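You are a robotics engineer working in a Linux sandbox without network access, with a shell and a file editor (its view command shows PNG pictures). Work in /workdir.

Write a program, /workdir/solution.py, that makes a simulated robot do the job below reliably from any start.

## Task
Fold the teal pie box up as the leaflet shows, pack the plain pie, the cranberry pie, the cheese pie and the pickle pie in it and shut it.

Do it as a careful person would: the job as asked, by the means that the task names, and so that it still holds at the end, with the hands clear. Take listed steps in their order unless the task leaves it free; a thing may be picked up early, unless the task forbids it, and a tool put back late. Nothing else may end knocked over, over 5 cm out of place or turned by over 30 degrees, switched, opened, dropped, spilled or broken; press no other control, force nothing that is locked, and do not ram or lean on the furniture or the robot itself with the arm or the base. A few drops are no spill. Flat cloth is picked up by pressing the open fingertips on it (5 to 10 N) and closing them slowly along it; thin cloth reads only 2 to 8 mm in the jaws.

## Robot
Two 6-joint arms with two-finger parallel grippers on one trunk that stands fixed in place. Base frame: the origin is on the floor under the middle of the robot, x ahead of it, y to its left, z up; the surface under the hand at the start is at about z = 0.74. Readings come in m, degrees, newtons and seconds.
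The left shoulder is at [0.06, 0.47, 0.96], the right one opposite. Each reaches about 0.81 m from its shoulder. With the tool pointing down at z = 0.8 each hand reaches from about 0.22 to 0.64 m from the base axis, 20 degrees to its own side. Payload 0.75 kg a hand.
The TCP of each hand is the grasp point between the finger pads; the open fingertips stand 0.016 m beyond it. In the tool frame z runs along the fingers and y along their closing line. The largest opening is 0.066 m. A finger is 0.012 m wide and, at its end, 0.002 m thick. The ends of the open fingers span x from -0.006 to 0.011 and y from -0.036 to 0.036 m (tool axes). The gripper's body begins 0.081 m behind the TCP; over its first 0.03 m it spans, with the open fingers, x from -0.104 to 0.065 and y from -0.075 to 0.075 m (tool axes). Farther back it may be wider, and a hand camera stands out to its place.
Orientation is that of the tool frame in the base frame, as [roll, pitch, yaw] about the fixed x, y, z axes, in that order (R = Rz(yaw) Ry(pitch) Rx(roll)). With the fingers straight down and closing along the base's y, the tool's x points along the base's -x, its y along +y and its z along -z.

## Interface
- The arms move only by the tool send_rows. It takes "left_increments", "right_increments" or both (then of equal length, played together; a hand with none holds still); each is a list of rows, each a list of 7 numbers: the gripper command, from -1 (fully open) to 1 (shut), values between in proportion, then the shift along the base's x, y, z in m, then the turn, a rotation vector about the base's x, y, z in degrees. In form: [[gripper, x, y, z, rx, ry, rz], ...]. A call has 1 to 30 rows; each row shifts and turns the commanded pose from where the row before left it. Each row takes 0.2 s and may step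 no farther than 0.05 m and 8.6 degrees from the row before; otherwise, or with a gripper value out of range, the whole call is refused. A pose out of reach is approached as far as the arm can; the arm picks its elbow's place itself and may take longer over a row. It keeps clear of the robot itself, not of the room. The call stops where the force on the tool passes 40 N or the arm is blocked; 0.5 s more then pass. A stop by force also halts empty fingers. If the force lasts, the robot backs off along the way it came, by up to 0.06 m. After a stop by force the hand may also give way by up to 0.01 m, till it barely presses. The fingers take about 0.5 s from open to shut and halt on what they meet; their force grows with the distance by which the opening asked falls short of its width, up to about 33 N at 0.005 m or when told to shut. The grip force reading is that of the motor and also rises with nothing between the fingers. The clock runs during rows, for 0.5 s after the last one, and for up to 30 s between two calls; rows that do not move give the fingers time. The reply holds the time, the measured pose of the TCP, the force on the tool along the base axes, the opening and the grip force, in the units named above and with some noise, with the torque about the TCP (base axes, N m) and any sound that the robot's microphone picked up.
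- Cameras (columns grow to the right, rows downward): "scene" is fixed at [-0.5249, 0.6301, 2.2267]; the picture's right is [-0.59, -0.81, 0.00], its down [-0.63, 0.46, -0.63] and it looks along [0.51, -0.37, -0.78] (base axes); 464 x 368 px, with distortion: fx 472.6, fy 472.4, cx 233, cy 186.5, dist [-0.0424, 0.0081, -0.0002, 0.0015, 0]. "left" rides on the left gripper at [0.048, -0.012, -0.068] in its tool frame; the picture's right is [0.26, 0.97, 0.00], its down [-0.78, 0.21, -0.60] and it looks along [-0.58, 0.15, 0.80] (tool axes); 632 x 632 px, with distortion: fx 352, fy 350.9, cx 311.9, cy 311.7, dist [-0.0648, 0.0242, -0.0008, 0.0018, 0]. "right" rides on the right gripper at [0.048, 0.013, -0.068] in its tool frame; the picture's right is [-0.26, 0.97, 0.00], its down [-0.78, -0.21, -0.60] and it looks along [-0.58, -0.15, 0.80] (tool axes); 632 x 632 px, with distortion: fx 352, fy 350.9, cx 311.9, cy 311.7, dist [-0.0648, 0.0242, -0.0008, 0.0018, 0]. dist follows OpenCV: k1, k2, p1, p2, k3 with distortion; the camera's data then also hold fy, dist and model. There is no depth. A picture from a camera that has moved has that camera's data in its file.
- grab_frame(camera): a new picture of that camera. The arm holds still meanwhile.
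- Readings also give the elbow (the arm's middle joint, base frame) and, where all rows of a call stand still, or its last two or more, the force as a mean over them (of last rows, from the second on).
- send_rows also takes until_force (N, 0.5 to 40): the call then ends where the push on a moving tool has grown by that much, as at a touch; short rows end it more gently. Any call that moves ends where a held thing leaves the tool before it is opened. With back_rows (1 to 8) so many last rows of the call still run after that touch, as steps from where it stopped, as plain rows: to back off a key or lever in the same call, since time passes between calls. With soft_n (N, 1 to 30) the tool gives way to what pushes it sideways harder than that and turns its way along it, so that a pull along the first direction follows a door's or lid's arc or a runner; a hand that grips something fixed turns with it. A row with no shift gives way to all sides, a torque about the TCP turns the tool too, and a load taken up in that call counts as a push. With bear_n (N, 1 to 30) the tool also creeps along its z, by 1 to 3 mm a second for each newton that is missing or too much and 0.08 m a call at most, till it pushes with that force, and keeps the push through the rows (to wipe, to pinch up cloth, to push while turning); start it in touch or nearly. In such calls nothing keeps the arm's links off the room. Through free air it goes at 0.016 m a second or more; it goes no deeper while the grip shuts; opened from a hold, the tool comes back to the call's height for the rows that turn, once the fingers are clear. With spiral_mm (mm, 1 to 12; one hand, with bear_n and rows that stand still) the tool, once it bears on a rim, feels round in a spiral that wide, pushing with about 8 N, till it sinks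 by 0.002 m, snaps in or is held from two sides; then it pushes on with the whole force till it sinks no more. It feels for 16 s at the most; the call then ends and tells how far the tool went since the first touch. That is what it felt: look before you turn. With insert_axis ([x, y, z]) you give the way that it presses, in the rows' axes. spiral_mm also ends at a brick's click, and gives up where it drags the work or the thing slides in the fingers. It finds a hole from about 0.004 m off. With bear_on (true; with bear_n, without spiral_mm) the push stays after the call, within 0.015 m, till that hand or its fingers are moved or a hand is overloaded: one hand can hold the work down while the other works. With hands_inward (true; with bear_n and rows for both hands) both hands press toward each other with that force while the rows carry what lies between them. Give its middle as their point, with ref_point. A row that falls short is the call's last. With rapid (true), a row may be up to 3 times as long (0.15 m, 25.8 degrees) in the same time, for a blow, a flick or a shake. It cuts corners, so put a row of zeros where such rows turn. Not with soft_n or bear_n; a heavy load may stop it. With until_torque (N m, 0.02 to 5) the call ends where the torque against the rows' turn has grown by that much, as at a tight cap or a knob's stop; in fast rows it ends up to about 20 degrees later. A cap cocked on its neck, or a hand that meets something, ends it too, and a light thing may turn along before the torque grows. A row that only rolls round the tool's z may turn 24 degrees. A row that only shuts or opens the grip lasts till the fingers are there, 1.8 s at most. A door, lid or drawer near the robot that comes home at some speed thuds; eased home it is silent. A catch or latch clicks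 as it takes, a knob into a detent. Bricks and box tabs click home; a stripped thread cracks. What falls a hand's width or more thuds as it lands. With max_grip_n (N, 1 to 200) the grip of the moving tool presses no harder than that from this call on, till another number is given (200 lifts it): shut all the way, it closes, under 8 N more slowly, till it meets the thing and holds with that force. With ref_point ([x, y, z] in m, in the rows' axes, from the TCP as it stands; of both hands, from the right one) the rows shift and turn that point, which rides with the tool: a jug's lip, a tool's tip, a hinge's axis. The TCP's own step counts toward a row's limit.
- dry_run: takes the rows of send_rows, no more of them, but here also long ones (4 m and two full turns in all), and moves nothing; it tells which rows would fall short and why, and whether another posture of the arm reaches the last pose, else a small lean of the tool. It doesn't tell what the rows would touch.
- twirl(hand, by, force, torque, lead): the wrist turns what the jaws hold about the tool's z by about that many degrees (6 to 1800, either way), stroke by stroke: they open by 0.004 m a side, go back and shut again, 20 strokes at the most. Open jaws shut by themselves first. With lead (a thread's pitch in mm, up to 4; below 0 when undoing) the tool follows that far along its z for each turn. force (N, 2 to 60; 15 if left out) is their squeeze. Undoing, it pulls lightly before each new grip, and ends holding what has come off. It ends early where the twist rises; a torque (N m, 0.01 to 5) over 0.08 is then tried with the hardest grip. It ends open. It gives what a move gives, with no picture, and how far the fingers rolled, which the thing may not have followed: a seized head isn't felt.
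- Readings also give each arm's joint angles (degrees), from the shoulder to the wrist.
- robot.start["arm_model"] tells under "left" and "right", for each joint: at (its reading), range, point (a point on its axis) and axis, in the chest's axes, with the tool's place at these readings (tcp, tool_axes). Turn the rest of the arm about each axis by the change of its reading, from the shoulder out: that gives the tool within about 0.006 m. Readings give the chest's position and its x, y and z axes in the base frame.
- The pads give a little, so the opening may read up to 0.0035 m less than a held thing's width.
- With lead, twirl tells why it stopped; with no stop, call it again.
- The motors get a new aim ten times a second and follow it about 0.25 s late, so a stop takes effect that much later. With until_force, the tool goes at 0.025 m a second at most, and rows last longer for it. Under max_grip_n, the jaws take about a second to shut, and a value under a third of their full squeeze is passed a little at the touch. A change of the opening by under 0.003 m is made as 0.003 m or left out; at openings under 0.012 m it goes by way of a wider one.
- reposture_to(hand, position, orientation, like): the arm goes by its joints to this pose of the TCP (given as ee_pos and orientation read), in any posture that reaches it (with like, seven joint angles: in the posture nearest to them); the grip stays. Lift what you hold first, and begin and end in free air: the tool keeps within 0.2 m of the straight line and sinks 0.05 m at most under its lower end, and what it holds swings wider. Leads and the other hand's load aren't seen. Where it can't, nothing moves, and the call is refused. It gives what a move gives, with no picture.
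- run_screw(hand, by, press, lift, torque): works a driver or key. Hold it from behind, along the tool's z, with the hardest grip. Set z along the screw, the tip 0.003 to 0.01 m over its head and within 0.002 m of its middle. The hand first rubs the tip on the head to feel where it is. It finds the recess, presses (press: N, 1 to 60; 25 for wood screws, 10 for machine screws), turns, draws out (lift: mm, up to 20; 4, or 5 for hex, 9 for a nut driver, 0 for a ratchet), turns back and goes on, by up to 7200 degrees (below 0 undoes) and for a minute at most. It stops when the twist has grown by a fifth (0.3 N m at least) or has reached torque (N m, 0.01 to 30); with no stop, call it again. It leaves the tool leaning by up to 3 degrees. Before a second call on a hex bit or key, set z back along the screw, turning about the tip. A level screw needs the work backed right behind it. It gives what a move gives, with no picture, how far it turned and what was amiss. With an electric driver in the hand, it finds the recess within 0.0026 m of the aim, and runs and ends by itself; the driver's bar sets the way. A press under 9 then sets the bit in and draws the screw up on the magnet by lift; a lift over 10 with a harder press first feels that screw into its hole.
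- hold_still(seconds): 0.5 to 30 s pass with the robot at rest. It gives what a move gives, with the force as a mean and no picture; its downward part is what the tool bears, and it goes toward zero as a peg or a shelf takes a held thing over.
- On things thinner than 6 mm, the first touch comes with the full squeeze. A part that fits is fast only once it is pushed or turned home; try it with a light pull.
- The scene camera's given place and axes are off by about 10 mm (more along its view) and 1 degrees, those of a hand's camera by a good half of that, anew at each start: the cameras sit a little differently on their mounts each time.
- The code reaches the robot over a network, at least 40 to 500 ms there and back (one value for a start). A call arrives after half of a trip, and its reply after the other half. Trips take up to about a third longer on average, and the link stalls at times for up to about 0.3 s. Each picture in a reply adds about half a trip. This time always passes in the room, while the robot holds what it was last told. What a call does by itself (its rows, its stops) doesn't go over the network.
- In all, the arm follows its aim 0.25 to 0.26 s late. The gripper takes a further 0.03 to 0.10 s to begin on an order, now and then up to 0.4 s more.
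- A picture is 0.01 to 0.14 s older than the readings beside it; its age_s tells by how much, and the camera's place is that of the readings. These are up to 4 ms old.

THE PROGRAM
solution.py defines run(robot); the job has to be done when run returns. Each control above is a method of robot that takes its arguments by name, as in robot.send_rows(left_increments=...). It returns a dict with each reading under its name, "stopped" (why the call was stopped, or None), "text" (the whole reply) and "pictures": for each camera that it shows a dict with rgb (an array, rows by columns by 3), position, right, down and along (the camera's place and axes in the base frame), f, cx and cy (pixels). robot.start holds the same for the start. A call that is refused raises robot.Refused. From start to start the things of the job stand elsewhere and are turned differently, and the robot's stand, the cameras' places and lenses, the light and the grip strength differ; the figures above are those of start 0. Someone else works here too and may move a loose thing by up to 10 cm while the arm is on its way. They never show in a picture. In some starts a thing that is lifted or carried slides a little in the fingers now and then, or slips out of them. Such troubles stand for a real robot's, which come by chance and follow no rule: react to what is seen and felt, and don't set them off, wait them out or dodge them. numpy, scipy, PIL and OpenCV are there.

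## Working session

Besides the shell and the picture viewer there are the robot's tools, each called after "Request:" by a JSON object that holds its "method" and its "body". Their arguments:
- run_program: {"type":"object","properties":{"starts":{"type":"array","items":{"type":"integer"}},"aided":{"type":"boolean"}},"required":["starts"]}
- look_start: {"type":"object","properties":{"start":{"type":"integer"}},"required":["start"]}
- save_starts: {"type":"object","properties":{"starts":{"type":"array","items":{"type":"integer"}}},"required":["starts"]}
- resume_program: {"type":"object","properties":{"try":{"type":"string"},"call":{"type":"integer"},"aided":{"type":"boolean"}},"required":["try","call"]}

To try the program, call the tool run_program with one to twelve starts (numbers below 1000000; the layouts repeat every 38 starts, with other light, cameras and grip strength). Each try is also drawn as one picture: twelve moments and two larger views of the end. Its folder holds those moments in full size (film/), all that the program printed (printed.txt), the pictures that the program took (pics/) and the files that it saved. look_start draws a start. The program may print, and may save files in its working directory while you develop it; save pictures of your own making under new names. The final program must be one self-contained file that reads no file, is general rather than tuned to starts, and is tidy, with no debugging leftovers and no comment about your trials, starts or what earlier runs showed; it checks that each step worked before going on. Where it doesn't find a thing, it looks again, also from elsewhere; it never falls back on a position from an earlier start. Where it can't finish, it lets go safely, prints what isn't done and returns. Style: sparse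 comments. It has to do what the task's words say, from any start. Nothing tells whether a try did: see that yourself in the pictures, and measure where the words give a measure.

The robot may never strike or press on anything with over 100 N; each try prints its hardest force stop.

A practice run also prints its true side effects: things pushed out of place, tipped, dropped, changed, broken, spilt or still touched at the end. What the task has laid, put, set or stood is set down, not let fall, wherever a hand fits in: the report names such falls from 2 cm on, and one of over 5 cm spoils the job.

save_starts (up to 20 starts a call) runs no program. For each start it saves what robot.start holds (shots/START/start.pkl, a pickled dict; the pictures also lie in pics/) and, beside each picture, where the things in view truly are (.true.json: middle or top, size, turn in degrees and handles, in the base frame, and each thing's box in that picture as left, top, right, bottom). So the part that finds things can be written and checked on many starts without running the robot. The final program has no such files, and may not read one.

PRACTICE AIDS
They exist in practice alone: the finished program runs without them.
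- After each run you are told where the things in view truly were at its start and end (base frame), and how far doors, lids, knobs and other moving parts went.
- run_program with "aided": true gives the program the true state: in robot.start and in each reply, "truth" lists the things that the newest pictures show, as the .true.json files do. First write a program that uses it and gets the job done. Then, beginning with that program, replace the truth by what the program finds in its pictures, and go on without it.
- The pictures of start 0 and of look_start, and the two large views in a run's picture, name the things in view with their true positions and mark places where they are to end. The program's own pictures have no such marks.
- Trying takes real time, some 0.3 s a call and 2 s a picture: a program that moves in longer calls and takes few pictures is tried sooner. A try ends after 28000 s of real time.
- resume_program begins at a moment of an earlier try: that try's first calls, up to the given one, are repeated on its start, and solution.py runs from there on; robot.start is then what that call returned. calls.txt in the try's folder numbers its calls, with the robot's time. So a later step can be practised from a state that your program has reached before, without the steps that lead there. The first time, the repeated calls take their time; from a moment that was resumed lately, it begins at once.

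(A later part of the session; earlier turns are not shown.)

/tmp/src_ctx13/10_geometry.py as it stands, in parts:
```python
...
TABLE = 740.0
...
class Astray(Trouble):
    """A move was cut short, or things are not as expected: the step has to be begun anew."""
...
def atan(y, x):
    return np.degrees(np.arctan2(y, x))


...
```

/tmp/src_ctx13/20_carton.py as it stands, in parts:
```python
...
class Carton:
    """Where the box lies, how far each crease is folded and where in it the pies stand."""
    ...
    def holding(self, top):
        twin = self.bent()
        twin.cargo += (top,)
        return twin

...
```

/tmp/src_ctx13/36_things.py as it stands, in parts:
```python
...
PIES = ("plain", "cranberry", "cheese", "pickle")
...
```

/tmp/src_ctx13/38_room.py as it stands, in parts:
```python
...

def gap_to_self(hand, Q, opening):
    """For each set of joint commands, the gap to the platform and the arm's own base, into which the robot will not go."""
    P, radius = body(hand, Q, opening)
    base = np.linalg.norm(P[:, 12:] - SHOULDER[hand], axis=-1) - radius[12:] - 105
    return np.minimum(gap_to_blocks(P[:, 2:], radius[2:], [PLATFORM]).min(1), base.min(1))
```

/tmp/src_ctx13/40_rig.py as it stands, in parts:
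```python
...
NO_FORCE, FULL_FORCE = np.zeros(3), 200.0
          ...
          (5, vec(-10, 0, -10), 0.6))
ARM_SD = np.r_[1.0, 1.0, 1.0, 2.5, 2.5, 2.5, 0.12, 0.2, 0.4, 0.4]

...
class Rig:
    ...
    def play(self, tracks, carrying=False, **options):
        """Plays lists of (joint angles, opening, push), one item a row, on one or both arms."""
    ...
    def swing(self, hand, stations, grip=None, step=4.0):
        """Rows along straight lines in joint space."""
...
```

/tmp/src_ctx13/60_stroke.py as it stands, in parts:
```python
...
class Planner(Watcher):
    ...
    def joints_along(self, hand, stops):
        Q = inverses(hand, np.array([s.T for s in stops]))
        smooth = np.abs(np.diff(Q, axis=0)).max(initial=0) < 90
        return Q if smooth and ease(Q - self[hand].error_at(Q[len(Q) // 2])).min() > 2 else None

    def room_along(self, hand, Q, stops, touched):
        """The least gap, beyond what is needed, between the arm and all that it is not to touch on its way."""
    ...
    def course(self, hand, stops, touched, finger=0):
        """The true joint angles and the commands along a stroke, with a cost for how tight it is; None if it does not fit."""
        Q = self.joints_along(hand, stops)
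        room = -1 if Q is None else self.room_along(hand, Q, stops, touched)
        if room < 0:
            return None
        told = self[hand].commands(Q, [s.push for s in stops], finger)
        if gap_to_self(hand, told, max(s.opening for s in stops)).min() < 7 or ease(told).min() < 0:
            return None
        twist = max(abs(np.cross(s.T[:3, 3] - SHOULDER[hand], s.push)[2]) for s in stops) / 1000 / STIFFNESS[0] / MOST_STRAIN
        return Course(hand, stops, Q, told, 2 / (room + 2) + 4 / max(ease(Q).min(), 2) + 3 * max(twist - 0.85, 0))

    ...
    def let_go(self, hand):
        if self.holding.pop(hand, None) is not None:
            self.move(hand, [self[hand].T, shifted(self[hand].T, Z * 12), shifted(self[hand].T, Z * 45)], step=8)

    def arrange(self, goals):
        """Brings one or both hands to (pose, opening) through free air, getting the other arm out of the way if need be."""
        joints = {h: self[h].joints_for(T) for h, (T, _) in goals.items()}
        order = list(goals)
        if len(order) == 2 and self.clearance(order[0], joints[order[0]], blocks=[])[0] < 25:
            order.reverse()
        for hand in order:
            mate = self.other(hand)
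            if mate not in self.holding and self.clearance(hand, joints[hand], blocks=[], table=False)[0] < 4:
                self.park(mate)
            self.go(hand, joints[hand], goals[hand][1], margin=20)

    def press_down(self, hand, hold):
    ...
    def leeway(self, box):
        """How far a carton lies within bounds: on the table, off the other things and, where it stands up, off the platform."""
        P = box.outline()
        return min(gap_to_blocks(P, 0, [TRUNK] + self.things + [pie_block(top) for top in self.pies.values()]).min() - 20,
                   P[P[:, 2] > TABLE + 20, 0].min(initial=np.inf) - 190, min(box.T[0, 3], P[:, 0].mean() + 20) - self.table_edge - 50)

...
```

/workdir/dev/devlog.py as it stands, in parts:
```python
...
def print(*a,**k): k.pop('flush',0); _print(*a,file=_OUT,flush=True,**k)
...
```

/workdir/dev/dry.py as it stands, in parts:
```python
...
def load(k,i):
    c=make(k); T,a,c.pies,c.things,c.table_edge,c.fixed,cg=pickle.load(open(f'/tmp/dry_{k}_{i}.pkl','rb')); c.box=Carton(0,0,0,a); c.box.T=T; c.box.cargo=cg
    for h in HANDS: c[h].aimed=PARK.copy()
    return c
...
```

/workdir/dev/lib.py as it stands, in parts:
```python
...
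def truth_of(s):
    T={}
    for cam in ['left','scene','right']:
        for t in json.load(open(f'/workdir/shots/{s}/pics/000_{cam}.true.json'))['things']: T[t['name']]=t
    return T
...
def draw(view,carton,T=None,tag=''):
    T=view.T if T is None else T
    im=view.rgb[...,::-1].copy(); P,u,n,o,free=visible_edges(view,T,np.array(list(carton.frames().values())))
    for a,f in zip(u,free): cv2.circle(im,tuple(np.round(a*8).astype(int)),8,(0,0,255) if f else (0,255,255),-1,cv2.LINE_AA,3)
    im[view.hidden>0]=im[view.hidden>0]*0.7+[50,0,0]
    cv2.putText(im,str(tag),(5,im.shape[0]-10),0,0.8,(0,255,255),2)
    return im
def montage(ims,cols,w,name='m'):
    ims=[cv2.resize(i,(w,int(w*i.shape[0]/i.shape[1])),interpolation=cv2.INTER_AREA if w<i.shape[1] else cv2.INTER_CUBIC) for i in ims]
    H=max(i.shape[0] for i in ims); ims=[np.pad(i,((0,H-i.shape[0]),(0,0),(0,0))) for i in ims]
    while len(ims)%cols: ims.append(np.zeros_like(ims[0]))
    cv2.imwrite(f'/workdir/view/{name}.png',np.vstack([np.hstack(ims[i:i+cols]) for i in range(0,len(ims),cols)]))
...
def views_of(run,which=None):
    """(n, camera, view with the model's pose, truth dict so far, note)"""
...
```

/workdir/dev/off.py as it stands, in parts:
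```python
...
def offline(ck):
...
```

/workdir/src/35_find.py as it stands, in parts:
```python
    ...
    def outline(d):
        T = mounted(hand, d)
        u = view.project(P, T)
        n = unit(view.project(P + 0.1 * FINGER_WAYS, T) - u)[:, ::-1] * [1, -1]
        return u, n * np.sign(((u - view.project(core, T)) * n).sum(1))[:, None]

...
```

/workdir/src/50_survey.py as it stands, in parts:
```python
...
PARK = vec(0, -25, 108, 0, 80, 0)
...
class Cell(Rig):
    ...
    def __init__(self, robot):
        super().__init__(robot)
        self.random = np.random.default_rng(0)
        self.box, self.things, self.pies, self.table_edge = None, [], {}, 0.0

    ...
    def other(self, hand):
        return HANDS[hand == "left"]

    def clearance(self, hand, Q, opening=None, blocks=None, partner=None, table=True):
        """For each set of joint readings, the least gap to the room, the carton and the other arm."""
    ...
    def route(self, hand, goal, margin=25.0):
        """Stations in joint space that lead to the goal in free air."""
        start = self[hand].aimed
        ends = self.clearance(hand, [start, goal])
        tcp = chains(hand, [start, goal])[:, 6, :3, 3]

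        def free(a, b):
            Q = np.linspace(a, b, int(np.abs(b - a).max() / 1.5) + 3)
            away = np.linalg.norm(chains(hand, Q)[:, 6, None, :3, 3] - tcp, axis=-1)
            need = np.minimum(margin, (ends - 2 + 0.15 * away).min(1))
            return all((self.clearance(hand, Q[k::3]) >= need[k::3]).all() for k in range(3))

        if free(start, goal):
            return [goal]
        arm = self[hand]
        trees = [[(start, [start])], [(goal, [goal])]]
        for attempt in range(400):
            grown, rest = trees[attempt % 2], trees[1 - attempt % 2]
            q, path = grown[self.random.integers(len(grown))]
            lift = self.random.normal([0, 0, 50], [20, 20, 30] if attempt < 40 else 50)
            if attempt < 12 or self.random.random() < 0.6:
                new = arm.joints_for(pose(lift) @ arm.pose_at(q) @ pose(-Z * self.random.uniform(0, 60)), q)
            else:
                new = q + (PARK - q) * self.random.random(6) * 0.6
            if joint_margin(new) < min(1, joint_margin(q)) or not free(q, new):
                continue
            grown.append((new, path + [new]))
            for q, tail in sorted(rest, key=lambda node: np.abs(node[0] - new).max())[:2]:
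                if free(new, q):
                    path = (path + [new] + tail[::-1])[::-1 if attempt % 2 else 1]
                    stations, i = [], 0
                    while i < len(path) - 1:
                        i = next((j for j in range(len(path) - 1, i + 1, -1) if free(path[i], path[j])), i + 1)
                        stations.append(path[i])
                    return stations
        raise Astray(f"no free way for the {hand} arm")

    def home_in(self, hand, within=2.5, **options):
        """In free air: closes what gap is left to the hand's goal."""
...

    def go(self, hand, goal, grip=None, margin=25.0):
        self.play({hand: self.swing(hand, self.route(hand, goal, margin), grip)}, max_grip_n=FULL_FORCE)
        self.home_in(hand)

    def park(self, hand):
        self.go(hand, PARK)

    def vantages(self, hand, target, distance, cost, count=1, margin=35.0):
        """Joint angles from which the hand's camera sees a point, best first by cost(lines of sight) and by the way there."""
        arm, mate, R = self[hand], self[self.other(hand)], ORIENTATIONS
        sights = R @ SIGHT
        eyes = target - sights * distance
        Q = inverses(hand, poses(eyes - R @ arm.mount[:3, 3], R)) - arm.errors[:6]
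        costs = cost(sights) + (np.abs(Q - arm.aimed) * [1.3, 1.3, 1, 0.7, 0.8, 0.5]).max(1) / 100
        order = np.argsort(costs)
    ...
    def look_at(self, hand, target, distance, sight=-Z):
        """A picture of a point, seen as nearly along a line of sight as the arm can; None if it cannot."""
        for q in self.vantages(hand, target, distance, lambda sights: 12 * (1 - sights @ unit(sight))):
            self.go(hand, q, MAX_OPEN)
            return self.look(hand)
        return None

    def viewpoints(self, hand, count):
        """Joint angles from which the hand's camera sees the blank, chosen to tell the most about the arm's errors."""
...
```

```bash
cd /workdir && python3 - <<'E'
def sub(p,a,b,n=1):
    s=open(p).read(); assert s.count(a)>=1,(p,a); open(p,'w').write(s.replace(a,b) if n==0 else s.replace(a,b,n))
sub('src/40_rig.py','ARM_SD = np.r_[1.0, 1.0, 1.0, 2.5, 2.5, 2.5,','ARM_SD = np.r_[1.0, 1.0, 1.0, 3.0, 2.2, 3.0,')
p='src/50_survey.py'
sub(p,'''"""Stations in joint space that lead to the goal in free air."""''','''"""Stations in joint space that lead to the goal in free air; None if no way is found."""''')
sub(p,'''        raise Astray(f"no free way for the {hand} arm")

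    def home_in''','''        return None

    def home_in''')
sub(p,'''    def go(self, hand, goal, grip=None, margin=25.0):
        self.play({hand: self.swing(hand, self.route(hand, goal, margin), grip)}, max_grip_n=FULL_FORCE)
        self.home_in(hand)
''','''    def go(self, hand, goal, grip=None, margin=25.0):
        """Goes through free air, first parking the other arm if that is in the way and not posted anywhere."""
        mate = self.other(hand)
        self.posted.discard(hand)
        stations = self.route(hand, goal, margin)
        if not stations and mate not in self.posted and (aside := self.route(mate, PARK, margin)):
            self.play({mate: self.swing(mate, aside)})
            stations = self.route(hand, goal, margin)
        stations = stations or self.route(hand, goal, 8.0)
        if not stations:
            raise Astray(f"no free way for the {hand} arm")
        self.play({hand: self.swing(hand, stations, grip)}, max_grip_n=FULL_FORCE)
        self.home_in(hand)
''')
sub(p,'''self.box, self.things, self.pies, self.table_edge = None, [], {}, 0.0''','''self.box, self.things, self.pies, self.table_edge, self.posted = None, [], {}, 0.0, set()''')
p='src/60_stroke.py'
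sub(p,'''            if mate not in self.holding and self.clearance(hand, joints[hand], blocks=[], table=False)[0] < 4:
                self.park(mate)
            self.go(hand, joints[hand], goals[hand][1], margin=20)
''','''            if mate not in self.posted and self.clearance(hand, joints[hand], blocks=[], table=False)[0] < 4:
                self.park(mate)
            self.go(hand, joints[hand], goals[hand][1], margin=20)
            self.posted.add(hand)
''')
sub(p,'''        if self.holding.pop(hand, None) is not None:
            self.move''','''        if self.holding.pop(hand, None) is not None:
            self.posted.discard(hand)
            self.move''')
sub(p,'''        arm = self[hand]
        if hand in self.holding:
            self.let_go(hand)
''','''        arm = self[hand]
        self.posted.discard(hand)
        if hand in self.holding:
            self.let_go(hand)
''')
E
grep -n "posted" src/*.py; grep -n "route(" src/*.py dev/dry.py
```

```text
src/50_survey.py:17:        self.box, self.things, self.pies, self.table_edge, self.posted = None, [], {}, 0.0, set()
src/50_survey.py:86:        """Goes through free air, first parking the other arm if that is in the way and not posted anywhere."""
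src/50_survey.py:88:        self.posted.discard(hand)
src/50_survey.py:90:        if not stations and mate not in self.posted and (aside := self.route(mate, PARK, margin)):
src/60_stroke.py:230:            self.posted.discard(hand)
src/60_stroke.py:241:            if mate not in self.posted and self.clearance(hand, joints[hand], blocks=[], table=False)[0] < 4:
src/60_stroke.py:244:            self.posted.add(hand)
src/60_stroke.py:321:        self.posted.discard(hand)
src/50_survey.py:38:    def route(self, hand, goal, margin=25.0):
src/50_survey.py:89:        stations = self.route(hand, goal, margin)
src/50_survey.py:90:        if not stations and mate not in self.posted and (aside := self.route(mate, PARK, margin)):
src/50_survey.py:92:            stations = self.route(hand, goal, margin)
src/50_survey.py:93:        stations = stations or self.route(hand, goal, 8.0)
```

```bash
cd /workdir && python3 - <<'E'
def sub(p,a,b,n=1):
    s=open(p).read(); assert s.count(a)>=1,(p,a); open(p,'w').write(s.replace(a,b) if n==0 else s.replace(a,b,n))
sub('src/60_stroke.py','''        arm = self[hand]
        self.posted.discard(hand)
        if hand in self.holding:
''','''        arm, self.posted = self[hand], set(self.holding)
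        if hand in self.holding:
''')
E
cat > /tmp/t1.py <<'E'
exec(open('/workdir/dev/off.py').read())
for ck in ('076_start22:117','076_start17:96'):
    c=offline(ck); t=time.time()
    def play(tracks,**k):
        for h,tr in tracks.items(): print(' play',h,len(tr)); c[h].aimed=c[h].joints=tr[-1][0]
    c.play=play
    c.park('right'); print(ck,time.time()-t)
E
python3 /tmp/t1.py; python3 dev/p.py 76 2 270 420; python3 dev/p.py 76 7 0 330
```

```text
 play left 34
 play right 31
076_start22:117 6.772917985916138
 play left 34
 play right 28
076_start17:96 5.094778537750244
#### 076_start2
275 ! stopped in row 2 (right hand): the force on the tool passed its limit at 40 N 
275 RECOVER Astray: stopped in row 2 (right hand): the force on the tool passed its limit at 40 N 
290 SEE l [377,102] -7 front=82/53! ridge=3/42! inner=-0/2 bear+=-14/-21! bear-=-24/-28! || side-=86 side+=86 fear-=84 fear+=84 box=376,119,-8
290 SLIDE to [385,40] -8
291 PLAN 0.28 l+0 at [-90,27,38]
294 moved l [-1.8 17.3] -0.2
300 SEE l [387,42] -7 front=77/52! || side-=87 fear-=85 front=52 box=383,41,-7
300 PLAN 0.91 r-1 at [-3,-150,75] hold [1,56]
307 moved r [-0.4 -9 ] 0.3 box=384,41,-7
328 SEE r [384,32] -7 front=68/53! ridge=43/51! inner=5/13! || side-=91 side+=89 fear-=88 fear+=87 box=383,42,-7
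328 PLAN 0.60 r-1 at [-3,-133,79] hold [1,56]
348 SEE r [383,45] -7 front=54/53 ridge=51/51 inner=13/13 || box=382,42,-7
348 PLAN 0.66 r-1 at [-3,-142,74] hold [1,56]
362 ! stopped in row 2 (right hand): the held thing left the tool
367 ! heard: click,click
372 SEE r [384,45] -7 front=90/90 || side+=90 fear-=90 fear+=90 box=383,42,-7
372 == the bear+ ear is not in
372 PLAN 1.14 l-1 at [96,131,33] hold [0,-23]
384 peak bear+=134 ridge=80 box=383,43,-7 lag -2,0,-1
390 SEE l [385,42] -7 bear+=80/80 || box=383,42,-7
390 == the bear- ear is not in
390 SLIDE to [400,20] 0
392 PLAN 0.26 l+0 at [-86,27,38]
401 SEE l [401,20] 0 || box=398,20,0
401 PLAN 1.34 l+1 at [-101,122,33] hold [0,-26]
410 peak bear-=136 box=398,22,0 lag 2,2,-1
414 SEE l [400,21] 0 bear-=80/80 || box=398,21,0
414 == the back wall is not up
414 PLAN 0.98 l+1 at [-25,336,22] hold [0,0]
#### 076_start7
42 == the side+ wall is not up
42 SLIDE to [295,140] -19
43 PLAN 0.38 l+0 at [2,46,19]
50 SEE l [304,133] -23 || box=297,131,-23
50 PLAN 2.13 l-1 at [120,61,21] hold [-11,17]
56 moved l [-2.2 3.6] -0.0 box=297,130,-23
60 ! stopped in row 2 (right hand): the force on the tool passed its limit at 40 N 
60 RECOVER Astray: stopped in row 2 (right hand): the force on the tool passed its limit at 40 N 
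71 SEE l [301,130] -22 side+=1/1 fear+=1/0 bear+=-0/0 || box=293,129,-22
71 PLAN 2.09 l+1 at [121,55,22] hold [-11,17]
88 drive True lag 2,0,-3 side+=33 box=290,126,-22
91 SEE l [298,129] -22 side+=13/13 fear+=1/0 bear+=1/0
91 PLAN 1.24 l-1 at [120,63,24] hold [-11,17]
109 peak side+=143 fear+=-18 bear+=-18 lag -2,0,-5
113 SEE l [295,129] -21 side+=87/88 fear+=-16/-15 bear+=-16/-15 || box=289,126,-21
113 == the side- wall is not up
113 SLIDE to [385,140] -8
116 PLAN 0.29 l+0 at [88,33,38]
124 SEE l [382,140] -7 || side+=87 box=376,137,-8
124 PLAN 2.87 l+1 at [-119,5,18] hold [9,-28]
144 drive False lag -37,-20,-2 side-=8 box=376,136,-8
147 SEE l [385,136] -8 side-=8/8 fear-=0/0 bear-=0/0
147 SLIDE to [310,160] 32
149 PLAN 0.29 l+0 at [87,27,38]
159 SEE l [306,160] 31 || box=299,159,31
159 SLIDE to [325,220] 32
160 PLAN 0.25 l+0 at [89,27,38]
168 SEE l [325,217] 32 || side+=86 box=318,215,32
168 PLAN 2.97 r-1 at [-122,-67,21] hold [37,-25]
181 ! stopped in row 3 (left hand): the force on the tool passed its limit at 40 N 
181 RECOVER Astray: stopped in row 3 (left hand): the force on the tool passed its limit at 40 N 
192 SEE l [330,218] 32 side-=14/14 fear-=0/0 bear-=-1/0 || box=321,218,32
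192 PLAN 2.67 r+1 at [-121,-69,26] hold [43,-50]
214 drive False lag 31,-19,19 side-=58 bear-=-8 box=322,221,33
219 SEE r [333,221] 33 side-=30/30 fear-=0/0 bear-=-2/-1
219 PLAN 1.94 r-1 at [-114,-68,33] hold [43,-50]
231 ! stopped in row 4 (right hand): the force on the tool passed its limit at 40 N 
231 RECOVER Astray: stopped in row 4 (right hand): the force on the tool passed its limit at 40 N 
241 SEE l [332,225] 34 side-=33/30 fear-=1/0 bear-=18/-2! || box=325,224,33
241 PLAN 2.26 r+1 at [-114,-66,36] hold [43,-50]
257 drive False lag 30,-17,20 side-=61 bear-=-9
264 SEE r [335,225] 34 side-=33/33 fear-=0/0 bear-=8/-2! || box=326,225,33
264 PLAN 1.91 r+1 at [-113,-65,36] hold [43,-50]
275 ! stopped in row 3 (right hand): the force on the tool passed its limit at 40 N 
275 RECOVER Astray: stopped in row 3 (right hand): the force on the tool passed its limit at 40 N 
286 SEE l [339,229] 34 side-=36/33 fear-=1/0 bear-=18/-1! || box=331,229,34
286 PLAN 2.63 r+1 at [-114,-64,37] hold [43,-50]
304 drive False lag 22,-15,12 side-=63 bear-=1 box=338,237,35
311 SEE r [347,238] 36 side-=37/37 fear-=1/1 bear-=2/1
311 PLAN 2.18 r+1 at [-113,-64,40] hold [43,-50]
326 peak side-=146 fear-=-25 bear-=-25 box=338,237,36 lag 3,1,-2
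330 SEE r [348,238] 36 side-=94/95 fear-=-24/-24 bear-=-21/-21
330 == the fear+ ear is not in
330 SLIDE to [370,40] -8
```

```bash
cd /workdir && cat dev/calls.py; python3 dev/calls.py 76 7 200 214 right left; python3 dev/calls.py 76 7 226 232 right left;  python3 dev/calls.py 76 7 312 326 right
```

```text
"""calls.py RUN START FROM TO : tips in the believed box frame, goal-tip lag and force"""
exec(open('/workdir/dev/lib.py').read())
np.set_printoptions(precision=0,suppress=True)
d=f'/workdir/runs/{int(sys.argv[1]):03d}_start{sys.argv[2]}'; a,b=int(sys.argv[3]),int(sys.argv[4]); hands=sys.argv[5:] or HANDS
f=open(d+'/log.pkl','rb'); I=lambda v:' '.join(f'{x:.0f}' for x in v)
while True:
    try: e=pickle.load(f)
    except EOFError: break
    if e['n']>b: break
    if e['n']<a or 'left_ee_pos' not in e['reply']: continue
    st=pickle.loads(e['note']['state']); B=inv(st['box'][0]); out=[]
    for h in hands:
        A=Arm(h,e['reply']); j=A.joints,A.opening,A.force; A.__dict__.update(st['arms'][h]); A.joints,A.opening,A.force=j
        if np.abs(A.aimed-PARK).max()>1: out.append(f"{h[0]} tip {I(apply(B,A.tip(A.finger)))} o{A.opening:.0f} xz{A.T[2,0]*100:.0f},{A.T[2,1]*100:.0f} lag {I(B[:3,:3]@A.lag)} push {I(B[:3,:3]@A.push)} F {I(B[:3,:3]@A.force)}")
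    print(e["n"]," | ".join(out),(e["reply"]["stopped"] or "")[:60])
200 r tip -108 -60 56 o44 xz-62,-44 lag -1 -1 -3 push 0 0 0 F 1 -0 0 | l tip 109 109 218 o66 xz-7,-4 lag -1 -2 1 push 0 0 0 F -0 1 3 
201 r tip -108 -60 56 o44 xz-62,-44 lag -1 -1 -3 push 0 0 0 F 1 0 -0 | l tip 65 10 90 o66 xz17,-3 lag -2 -1 -0 push 0 0 0 F -2 5 1 
202 r tip -109 -60 56 o44 xz-62,-44 lag -1 -1 -3 push 0 0 0 F 1 1 -0 | l tip 37 -49 4 o66 xz30,0 lag -2 -0 0 push 0 0 -22 F 1 -4 19 
204 r tip -136 -60 6 o44 xz-62,-43 lag 2 -0 -2 push 0 0 -3 F -10 -6 9 | l tip 37 -50 4 o65 xz30,0 lag -2 -1 0 push 0 0 -22 F 2 -5 25 
205 r tip -128 -59 6 o44 xz-62,-43 lag 0 -1 -2 push 2 -0 -3 F -9 -4 8 | l tip 37 -50 4 o65 xz29,0 lag -2 -1 0 push -1 0 -22 F 2 -4 27 
206 r tip -127 -59 7 o45 xz-62,-43 lag 1 -1 -1 push 4 -0 1 F -7 -1 -3 | l tip 37 -50 4 o65 xz29,0 lag -2 -1 0 push -2 0 -22 F 3 -4 27 
207 r tip -124 -59 12 o45 xz-62,-44 lag 0 -1 -2 push 5 -0 2 F -7 -1 -4 | l tip 37 -50 4 o65 xz29,0 lag -2 -1 0 push -3 0 -22 F 4 -3 27 
208 r tip -120 -58 20 o45 xz-62,-43 lag 0 -2 -2 push 6 -0 2 F -9 -1 -4 | l tip 37 -50 4 o65 xz29,0 lag -2 -1 0 push -3 0 -22 F 4 -4 28 
209 r tip -114 -57 25 o46 xz-62,-43 lag 2 -3 -0 push 5 -0 3 F -17 -6 2 | l tip 37 -50 4 o65 xz29,0 lag -2 -1 0 push -3 0 -22 F 4 -4 29 
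210 r tip -110 -55 24 o47 xz-61,-43 lag 9 -5 6 push 6 0 3 F -20 -7 2 | l tip 37 -50 4 o66 xz29,0 lag -2 -1 0 push -3 -0 -22 F 6 -4 26 
211 r tip -106 -51 21 o48 xz-60,-42 lag 17 -9 13 push 6 -0 2 F -27 -10 0 | l tip 37 -50 4 o66 xz29,0 lag -2 -1 0 push -3 0 -22 F 4 -2 28 
212 r tip -99 -47 16 o49 xz-60,-41 lag 26 -13 17 push 6 -0 0 F -32 -12 1 | l tip 38 -49 3 o66 xz29,0 lag -3 -2 1 push -3 0 -22 F 4 -2 29 
213 r tip -91 -41 9 o49 xz-60,-41 lag 31 -19 19 push 6 0 -1 F -35 -12 2 | l tip 39 -48 3 o66 xz29,1 lag -4 -3 1 push -3 -0 -22 F 6 -1 29 
226 r tip -118 -61 16 o44 xz25,40 lag -2 1 -2 push 2 -0 0 F -4 -1 -2 | l tip 37 -48 4 o66 xz30,1 lag -4 -3 0 push -1 0 -22 F 3 -0 28 
227 r tip -115 -61 20 o44 xz25,40 lag -2 1 -3 push 2 -0 1 F -4 -2 -3 | l tip 37 -48 4 o66 xz30,1 lag -4 -3 0 push -1 0 -22 F 2 -0 29 
228 r tip -113 -60 22 o45 xz24,40 lag 1 0 2 push 4 -0 2 F -12 -5 0 | l tip 37 -48 4 o66 xz30,1 lag -4 -3 1 push -2 0 -22 F 3 -2 27 
229 r tip -109 -60 23 o47 xz22,39 lag 9 -0 7 push 6 -0 3 F -20 -10 1 | l tip 37 -48 4 o66 xz30,1 lag -4 -3 1 push -3 0 -22 F 3 -3 29 
230 r tip -105 -55 21 o49 xz22,37 lag 18 -5 13 push 6 0 1 F -32 -15 2 | l tip 37 -48 4 o66 xz29,1 lag -5 -4 1 push -3 -0 -22 F 7 -4 29 
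231 r tip -109 -53 13 o58 xz21,36 lag 33 -7 18 push 6 -0 -0 F 2 3 -1 | l tip 38 -48 4 o66 xz29,1 lag -6 -4 0 push -3 0 -22 F 1 -0 6 stopped in row 4 (right hand): the force on the tool passed 
232 r tip -129 -65 58 o66 xz21,37 lag -0 -0 -1 push 0 0 0 F 7 5 -3 | l tip 40 -47 3 o66 xz29,1 lag -1 -1 1 push 0 0 -22 F 2 -4 25 
312 r tip -141 -61 45 o43 xz-32,-48 lag 1 1 0 push 0 0 0 F 2 0 2 
314 r tip -126 -60 16 o43 xz-32,-48 lag 1 0 0 push 0 0 0 F -6 -3 2 
315 r tip -118 -62 16 o44 xz-32,-48 lag 0 2 0 push 1 -0 0 F -7 -4 2 
316 r tip -116 -62 17 o44 xz-32,-48 lag 2 2 2 push 1 -0 0 F -8 -4 1 
317 r tip -110 -62 24 o44 xz-31,-47 lag 1 2 1 push 2 -0 1 F -10 -6 -0 
318 r tip -104 -61 27 o45 xz-31,-47 lag 3 1 3 push 4 0 2 F -16 -7 1 
319 r tip -95 -61 31 o45 xz-32,-47 lag 3 1 2 push 6 -0 2 F -19 -7 1 
320 r tip -89 -61 32 o46 xz-32,-47 lag 4 1 1 push 6 -0 0 F -25 -11 7 
321 r tip -77 -61 31 o44 xz-32,-48 lag 0 1 1 push 6 -0 -1 F -14 -4 2 
322 r tip -73 -61 30 o44 xz-32,-48 lag 1 1 1 push 6 -0 -3 F -13 -4 2 
323 r tip -67 -61 26 o44 xz-32,-48 lag 1 1 1 push 5 -0 -4 F -14 -4 5 
324 r tip -64 -61 23 o44 xz-32,-47 lag 3 1 -2 push 8 -0 -10 F -19 -6 12 
325 r tip -63 -61 22 o45 xz-32,-48 lag 3 1 -2 push 8 -0 -10 F -19 -7 13 
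```

```bash
cd /workdir && cat dev/dry.py; ls shots | tr '\n' ' '; ls dev dev/exp | tr '\n' ' '
```

```text
"""dry.py LAYOUTS... : plans the whole job without a robot (env FROM=step resumes the cached state)"""
exec(open('/workdir/dev/lib.py').read())
import time
LAY=pickle.load(open('/workdir/dev/layouts.pkl','rb'))
class R: start=pickle.load(open(f'/workdir/shots/27/start.pkl','rb')); Refused=Exception
class Dry(Job):
    def survey(c):
        b,l,t=LAY[c.k]; c.box=Carton(*b); c.things=leaflet_blocks(pose((l[0],l[1],TABLE),rot(Z*l[2])))
        tops=[vec(t[0],t[1],PIE_TOP)+rot(Z*(t[2]+a))@vec(62,0,0) for a in (45,135,225,315)]
        c.pies=dict(zip(PIES,tops)); c.things.append(tray_block(np.array(tops))); c.table_edge=min(c.box.outline()[:,0].min(),min(p[0] for p in tops)-50)
        for h in HANDS: c[h].aimed=PARK.copy()
    def did(c,tag,plan,**ang):
        c.out.append(f'{tag}{plan.cost:.1f}{plan.hand[0]}'); c.box=c.box.bent(ang); return plan.hand
    def inspect(c,*a): pass
    back_off=park=let_go=seek_pies=inspect
    def recover(c,d): raise Trouble('no plan')
    def nip(c,p):
        s=p.stops(c.box)[-1].box.angles; k=max(CREASES,key=lambda n:s[n]-c.box.angles[n])
        return c.did('n',p,**({k:11} if 'side' in k else dict(front=3,ridge=18) if k in('front','ridge','inner') else dict(lid=11)))
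    def hook(c,p,sec):
        s=p.stops(c.box)[-1].box.angles; k=max(CREASES,key=lambda n:s[n]-c.box.angles[n])
        return c.did('h',p,**({k:90,'fear'+k[-1]:-40,'bear'+k[-1]:-40} if 'side' in k else dict(front=48,ridge=27,inner=2)))
    def prop(c,p): return c.did('P',p,front=16)
    def sweep(c,p,sec):
        s=p.stops(c.box)[-1].box.angles; k=max(CREASES,key=lambda n:s[n]-c.box.angles[n]); return c.did('e',p,**{k:80})
    def roll(c,p): c.fixed={'ridge','inner'}; return c.did('R',p,**LOCKED)
    def play_plan(c,p,peak=0,sec=0):
        b=p.stops(c.box)[-1].box; s=b.angles
        if peak==0: c.box=b; c.out.append(f'[{p.hand[0]}>{b.T[0,3]:.0f},{b.T[1,3]:.0f},{b.yaw:.0f}]'); return p.hand
        if sec==30: return c.did('U',p,back=43,lid=16)
        k=max(CREASES,key=lambda n:s[n]-c.box.angles[n]); return c.did('c' if sec==10 else 'b',p,**{k:96 if sec==10 else 58 if k=='flap' else 70})
    def pack(c,kind,slot):
        p=c.situate(lambda: c.plan_carry(kind, slot), PACKING, np.inf)
        c.did('p',p); c.pies[kind]=c.box.at(*slot); c.stow(kind)
    def shut(c,p): return c.did('S',p,back=90,lid=90)
def make(k):
    c=Dry(R()); c.k=k; c.out=[]; return c
def load(k,i):
    c=make(k); T,a,c.pies,c.things,c.table_edge,c.fixed,cg=pickle.load(open(f'/tmp/dry_{k}_{i}.pkl','rb')); c.box=Carton(0,0,0,a); c.box.T=T; c.box.cargo=cg
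    for h in HANDS: c[h].aimed=PARK.copy()
    return c
if __name__=='__main__':
    first,last=int(os.environ.get('FROM',0)),int(os.environ.get('TO',99))
    for k in map(int,sys.argv[1:]):
        if first and not os.path.exists(f'/tmp/dry_{k}_{first-1}.pkl'): continue
        c=load(k,first-1) if first else make(k); t=time.time()
        for i,(name,step) in list(enumerate(c.steps()))[first:last+1]:
            try: step()
            except Trouble as e: c.out.append(f'FAIL {i} {e}'); break
            pickle.dump((c.box.T,c.box.angles,c.pies,c.things,c.table_edge,c.fixed,c.box.cargo),open(f'/tmp/dry_{k}_{i}.pkl','wb'))
        print(k,np.round(LAY[k][0]).astype(int),' '.join(c.out),f'{time.time()-t:.0f}s',flush=True)
0 1 10 11 12 13 14 15 16 17 18 19 2 20 21 22 23 24 25 26 27 28 29 3 30 31 32 33 34 35 36 37 4 5 6 7 8 9 dev: an1.py an10.py an11.py an2.py an3.py an4.py an5.py an6.py an7.py an8.py an9.py ang.py blank_avg.png build.py calib_outline.py calls.py cases.py cmd.py devlog.py dry.py exp f.py feas.py fing.py fing2.py fric.py geom.py gr.py grips.py jn.py layouts.pkl leaf.py leaflet.py lib.py maxoff.py mont.py nips.py off.py overview.py p.py p.sh pnp_6.pkl rect0.py showfeas.py t_find.py truepose.npy vcase.py vis.py  dev/exp: calib.py close54.py e1.py e2.py e3.py e4.py e5.py fric.py full.py guard.py lock.py lock2.py look.py mu.py roll.py util.py 
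```

```bash
cd /workdir && python3 - <<'E'
def sub(p,a,b,n=1):
    s=open(p).read(); assert s.count(a)>=1,(p,a); open(p,'w').write(s.replace(a,b) if n==0 else s.replace(a,b,n))
sub('src/38_room.py','''def gap_to_self(''','''def headroom(carton):
    """How far what stands up of a carton is from the platform, under which only the flat blank fits."""
    P = carton.outline()
    return P[P[:, 2] > TABLE + 22, 0].min(initial=np.inf) - 184


def gap_to_self(''')
p='src/60_stroke.py'
sub(p,'''                   P[P[:, 2] > TABLE + 20, 0].min(initial=np.inf) - 190, min(''','''                   headroom(box) - 6, min(''')
sub(p,'''        Q = self.joints_along(hand, stops)
        room = -1 if Q is None else self.room_along(hand, Q, stops, touched)
        if room < 0:
            return None
''','''        Q = self.joints_along(hand, stops)
        room = -1 if Q is None else self.room_along(hand, Q, stops, touched)
        if room < 0 or min(headroom(s.box) for s in stops) < min(headroom(self.box) - 8, 0):
            return None
''')
E
python3 - <<'E'
import pickle,json,numpy as np
L=pickle.load(open('/workdir/dev/layouts.pkl','rb')); print(sorted(L)); print(L[7],L[30])
for s in (31,32,34,35,36,37):
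    T={}
    for cam in ['left','scene','right']:
        for t in json.load(open(f'/workdir/shots/{s}/pics/000_{cam}.true.json'))['things']: T[t['name']]=t
    print(s,[k for k in T if 'box' not in k])
print({k:v for k,v in T.items() if 'box' not in k})
E
grep -ln layouts.pkl dev/*.py /tmp/*.py
```

```text
[0, 1, 2, 3, 4, 5, 6, 7, 8, 9, 10, 11, 12, 13, 14, 15, 16, 17, 18, 19, 20, 21, 22, 23, 24, 25, 26, 27, 28, 29, 30, 31, 32, 33, 34, 35, 36, 37]
(array([349.54168099,  91.03979006, -19.53933853]), (np.float64(522.0), np.float64(160.5), np.float64(-12.333333333333336)), (np.float64(350.0), np.float64(-292.0), 152.0)) (array([370.73983914,   0.90666658, -28.80261266]), (np.float64(699.0), np.float64(1.5), np.float64(10.0)), (np.float64(344.0), np.float64(-343.0), -174.0))
31 ['plain pie', 'cranberry pie', 'cheese pie', 'pickle pie']
32 ['plain pie', 'cranberry pie', 'cheese pie', 'pickle pie']
34 ['plain pie', 'cranberry pie', 'cheese pie', 'pickle pie']
35 ['plain pie', 'cranberry pie', 'cheese pie', 'pickle pie', 'pie tray']
36 ['plain pie', 'cranberry pie', 'cheese pie', 'pickle pie', 'pie tray']
37 ['plain pie', 'cranberry pie', 'cheese pie', 'pickle pie', 'pie tray']
{'plain pie': {'name': 'plain pie', 'centre': [0.478, -0.328, 0.76], 'size': [0.051, 0.051, 0.032], 'yaw': 91.0, 'tilt': 0, 'foot_top_z': [0.744, 0.776], 'box': [308, 283, 363, 340]}, 'cranberry pie': {'name': 'cranberry pie', 'centre': [0.477, -0.24, 0.76], 'size': [0.051, 0.051, 0.032], 'yaw': 131.0, 'tilt': 0, 'foot_top_z': [0.744, 0.776], 'box': [395, 256, 451, 316]}, 'cheese pie': {'name': 'cheese pie', 'centre': [0.39, -0.33, 0.76], 'size': [0.051, 0.051, 0.032], 'yaw': 171.0, 'tilt': 0, 'foot_top_z': [0.744, 0.776], 'box': [278, 195, 341, 263]}, 'pickle pie': {'name': 'pickle pie', 'centre': [0.389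, -0.242, 0.76], 'size': [0.051, 0.051, 0.032], 'yaw': -149.0, 'tilt': 0, 'foot_top_z': [0.744, 0.776], 'box': [379, 163, 449, 234]}, 'pie tray': {'name': 'pie tray', 'centre': [0.433, -0.285, 0.744], 'size': [0.19, 0.19, 0.008], 'yaw': 91.0, 'tilt': 0, 'foot_top_z': [0.74, 0.748], 'box': [233, 113, 469, 350]}}
dev/dry.py
/tmp/lay.py
/tmp/lay2.py
/tmp/t3.py
```

```bash
cd /workdir && cat /tmp/lay2.py; python3 - <<'E'
import pickle,numpy as np
L=pickle.load(open('/workdir/dev/layouts.pkl','rb'))
for k,v in sorted(L.items()): print(k,*[None if x is None else np.round(np.array(x,float)).astype(int).tolist() for x in v])
E
```

```text
exec(open('/workdir/dev/lib.py').read())
lay=pickle.load(open('/workdir/dev/layouts.pkl','rb')); out={}
for s in range(38):
    st=pickle.load(open(f'/workdir/shots/{s}/start.pkl','rb'))
    v=View(st['pictures']['scene'])
    for h in HANDS: Arm(h,st).cover(v,False)
    b=Carton(*TP[s])
    _,(T,),info=fit_carton([v],b,(12.0,1.2),(0.01,0.01),reaches=(16,10,6,4,3,3)); v.T=T
    L=find_leaflet([v])
    f=None if L is None else (L[0,3],L[1,3],atan(L[1,0],L[0,0]))
    pts=np.vstack([b.at(*p,0)[None] for o in OUTLINES for p in o])
    gap=None if L is None else -apply(inv(L),pts)[:,0].max()
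    print(s,np.round(TP[s]).astype(int),'leaf',None if f is None else np.round(f).astype(int),'gap',None if gap is None else round(gap),'minx',round(pts[:,0].min()),info['hits'])
    out[s]=(TP[s],f,lay[s][2])
pickle.dump(out,open('/workdir/dev/layouts.pkl','wb'))
0 [440, 121, 34] [678, 101, 19] [390, -284, 179]
1 [443, 139, 9] [744, 5, -3] [412, -225, -111]
2 [469, 39, 8] [642, 144, 8] [388, -266, 157]
3 [469, 91, -16] [706, -32, -17] [470, -351, -48]
4 [390, 180, -23] [644, 70, 6] [446, -207, -125]
5 [388, 124, -15] [592, 35, 7] [426, -291, 65]
6 [478, 69, -24] [748, 85, -4] [502, -293, -122]
7 [350, 91, -20] [522, 160, -12] [350, -292, 152]
8 [274, 69, 31] [525, 80, 14] [321, -339, 171]
9 [398, 137, 20] [618, 26, 8] [437, -227, 102]
10 [394, 150, 37] [638, 74, 1] [364, -284, -13]
11 [320, 141, 11] [570, 146, 6] [339, -207, 144]
12 [431, 66, 9] [698, 142, -14] [383, -299, -92]
13 [326, 171, -14] [624, -32, -7] [442, -197, 119]
14 [433, 189, 14] [585, 246, 2] [415, -203, 91]
15 [429, 93, -25] [657, 51, -8] [315, -245, -173]
16 [362, 138, -20] [590, 107, 4] [281, -202, -8]
17 [479, 143, 9] [688, 164, -12] [370, -190, 137]
18 [411, 76, -2] [618, 118, 15] [484, -227, 26]
19 [414, 127, 4] [672, 140, -13] [351, -254, -18]
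20 [405, 61, -8] [628, -44, 7] [364, -283, 100]
21 [445, 159, 9] [629, 188, -6] [411, -219, -128]
22 [368, 179, 159] [544, 153, 9] [319, -312, -51]
23 [359, 158, 16] [619, 26, 10] [433, -205, 125]
24 [323, 184, -7] [530, 212, -10] [369, -144, 100]
25 [403, 220, -159] [632, 104, 12] [353, -245, -171]
26 [387, 136, 164] [586, 76, 15] [292, -352, -8]
27 [365, 60, -12] [582, 128, -10] [415, -309, 100]
28 [325, 228, -5] [648, 52, -7] [453, -200, -123]
29 [406, 131, 27] [652, 183, -20] [430, -289, 76]
30 [371, 1, -29] [699, 2, 10] [344, -343, -174]
31 [501, 212, 13] [722, 36, -4] None
32 [290, 67, 1] [526, 76, 7] None
33 [369, 134, -17] [581, 23, -10] [315, -302, 136]
34 [321, 171, 25] None None
35 [374, 159, 24] [612, 153, 4] [463, -286, 12]
36 [440, 125, 28] [698, 12, -12] [464, -260, -34]
37 [456, 35, -4] [620, 50, -13] [433, -285, 91]
```

```bash
cd /workdir && python3 - <<'E'
exec(open('/workdir/dev/lib.py').read())
L=pickle.load(open('/workdir/dev/layouts.pkl','rb'))
for s in (31,32,34):
    T=truth_of(s); P=np.array([T[k+' pie']['centre'] for k in PIES])*1000; m=P.mean(0); d=P[0]-m
    b,l,t=L[s]; L[s]=(b,l or (560,130,0),(m[0],m[1],atan(d[1],d[0])-45))
pickle.dump(L,open('/workdir/dev/layouts.pkl','wb'))
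E
export OMP_NUM_THREADS=1 OPENBLAS_NUM_THREADS=1
(TO=1 python3 dev/dry.py 7 32 8 24 11 22 16 34 5 33 27 13 28 23 35 26 30 20 9 > /tmp/dryA.txt 2>&1 &) 
python3 - <<'E'
import cv2,glob
exec(open('/workdir/dev/lib.py').read())
ims=[]
for n,h,v,tr,note in views_of('/workdir/runs/076_start2',range(276,330)):
    if h=='scene': continue
    T,ang=note['box']; c=Carton(0,0,0,ang); c.T=T
    ims.append(draw(v,c,tag=f'{n}{h[0]}'))
montage(ims,5,380)
E
cat dev/cases.py dev/vis.py dev/vcase.py
```

```text
"""cases.py RUN : stores the inspections of a run as vision cases"""
exec(open('/workdir/dev/lib.py').read())
for d in sorted(_g.glob(f'/workdir/runs/{int(sys.argv[1]):03d}_*')):
    f=open(d+'/log.pkl','rb'); last=None; truth={}; cur=None; out=[]
    while True:
        try: e=pickle.load(f)
        except EOFError: break
        r=e['reply']
        for t in r.get('truth',[]) or []: truth[t['name'].replace('teal pie box ','')]=dict(t,n=e['n'])
        if 'left_ee_pos' in r: last={k:v for k,v in r.items() if k not in('pictures','truth')}
        tag=e['tag']
        if not(tag and tag[0]=='inspect'): cur=None; continue
        if e['name']=='grab_frame':
            st=pickle.loads(e['note']['state'])
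            if cur is None or not np.allclose(cur['box'][0],st['box'][0]) or cur['doubts']!=tag[1]:
                cur=dict(name=f"{os.path.basename(d).replace('_start','_')}:{e['n']}",box=st['box'],doubts=tag[1],fixed=st['fixed'],pies=st['pies'],views=[]); out.append(cur)
            h=e['kw']['camera']; cur['views'].append((h,r['pictures'][h],last,{g:(e['note'][g]['errors'],e['note'][g]['mount']) for g in HANDS})); cur['truth']=tang(truth); cur['tbox']=truth.get('teal pie box')
    pickle.dump(out,open(f'/workdir/cases/{os.path.basename(d)}.pkl','wb')); print(d,len(out))
"""vis.py PATTERN [FILTER] : measure() on stored cases"""
exec(open('/workdir/dev/lib.py').read())
import time
def load_case(c):
    views=[]
    for h,pic,last,cal in c['views']:
        v=View(dict(pic,rgb=cv2.imdecode(pic['rgb'],1)))
        for g in HANDS:
            A=Arm(g,last); A.errors,A.mount=cal[g]
            if g==h: v.T=A.T@A.mount
        for g in HANDS:
            A=Arm(g,last); A.errors,A.mount=cal[g]; A.cover(v,g==h)
        box=Carton(0,0,0,c['box'][1]); box.T=c['box'][0]
        for top in c['pies'].values():
            if top[2]>PIE_TOP-3 or np.linalg.norm((top-box.T[:3,3])[:2])<90: v.hide(top+PIE_RIMS,4)
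        views.append(v)
    return views,box,{k:s for k,s in c['doubts'].items() if k not in c['fixed']}
def cases(pat='*'):
    for f in sorted(_g.glob(f'/workdir/cases/{pat}.pkl')): yield from pickle.load(open(f,'rb'))
def case(name): return next(c for c in cases('0'+name.lstrip('0').split('_')[0]+'*') if c['name'].lstrip('0')==name.lstrip('0'))
if __name__=='__main__' and len(sys.argv)>1:
    n=bad=0; t0=time.time()
    for c in cases(sys.argv[1]):
        if len(sys.argv)>2 and sys.argv[2] not in c['doubts']: continue
        views,box,doubts=load_case(c); fit,info=measure(views,box,doubts); a,t=dict(fit.angles),dict(c['truth']); n+=1
        if 'ridge' in doubts:
            for x in (a,t): x['inner']+=x['ridge']
        wrong=[k for k in doubts if k!='ridge' and abs(a[k]-t.get(k,a[k]))>5]
        if wrong or info['share']<0.55:
            bad+=1; print(c['name'],len(views),f"share {info['share']:.2f}",' '.join(f"{k}={box.angles[k]:.0f}>{a[k]:.0f}/{t.get(k,np.nan):.0f}" for k in doubts),flush=True)
    print(n,bad,f'{(time.time()-t0)/n:.1f}s')
import sys; names=sys.argv[1:]; sys.argv=sys.argv[:1]
exec(open('/workdir/dev/vis.py').read())
ims=[]
for name in names:
    c=case(name); views,box,doubts=load_case(c); fit,info=measure(views,box,doubts)
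    print(name,np.round(box.T[:2,3]),round(box.yaw),'true',np.round(np.array(c['tbox']['centre'][:2])*1000),c['tbox']['yaw'],{k:round(v) for k,v in c['truth'].items() if abs(v-box.angles[k])>6})
    tr=fit.bent(c['truth']); tr,cams,inf=fit_carton(views,tr,(1.5,.4),(8,4),{k:2 for k in doubts},WIDE_SEARCH)
    print('  ',info['hits'],round(info['share'],2),'truth fit',inf['hits'],round(inf['share'],2))
    ims+=[draw(v,tr,T) for v,T in zip(views,cams)]
montage(ims,3,400)
```

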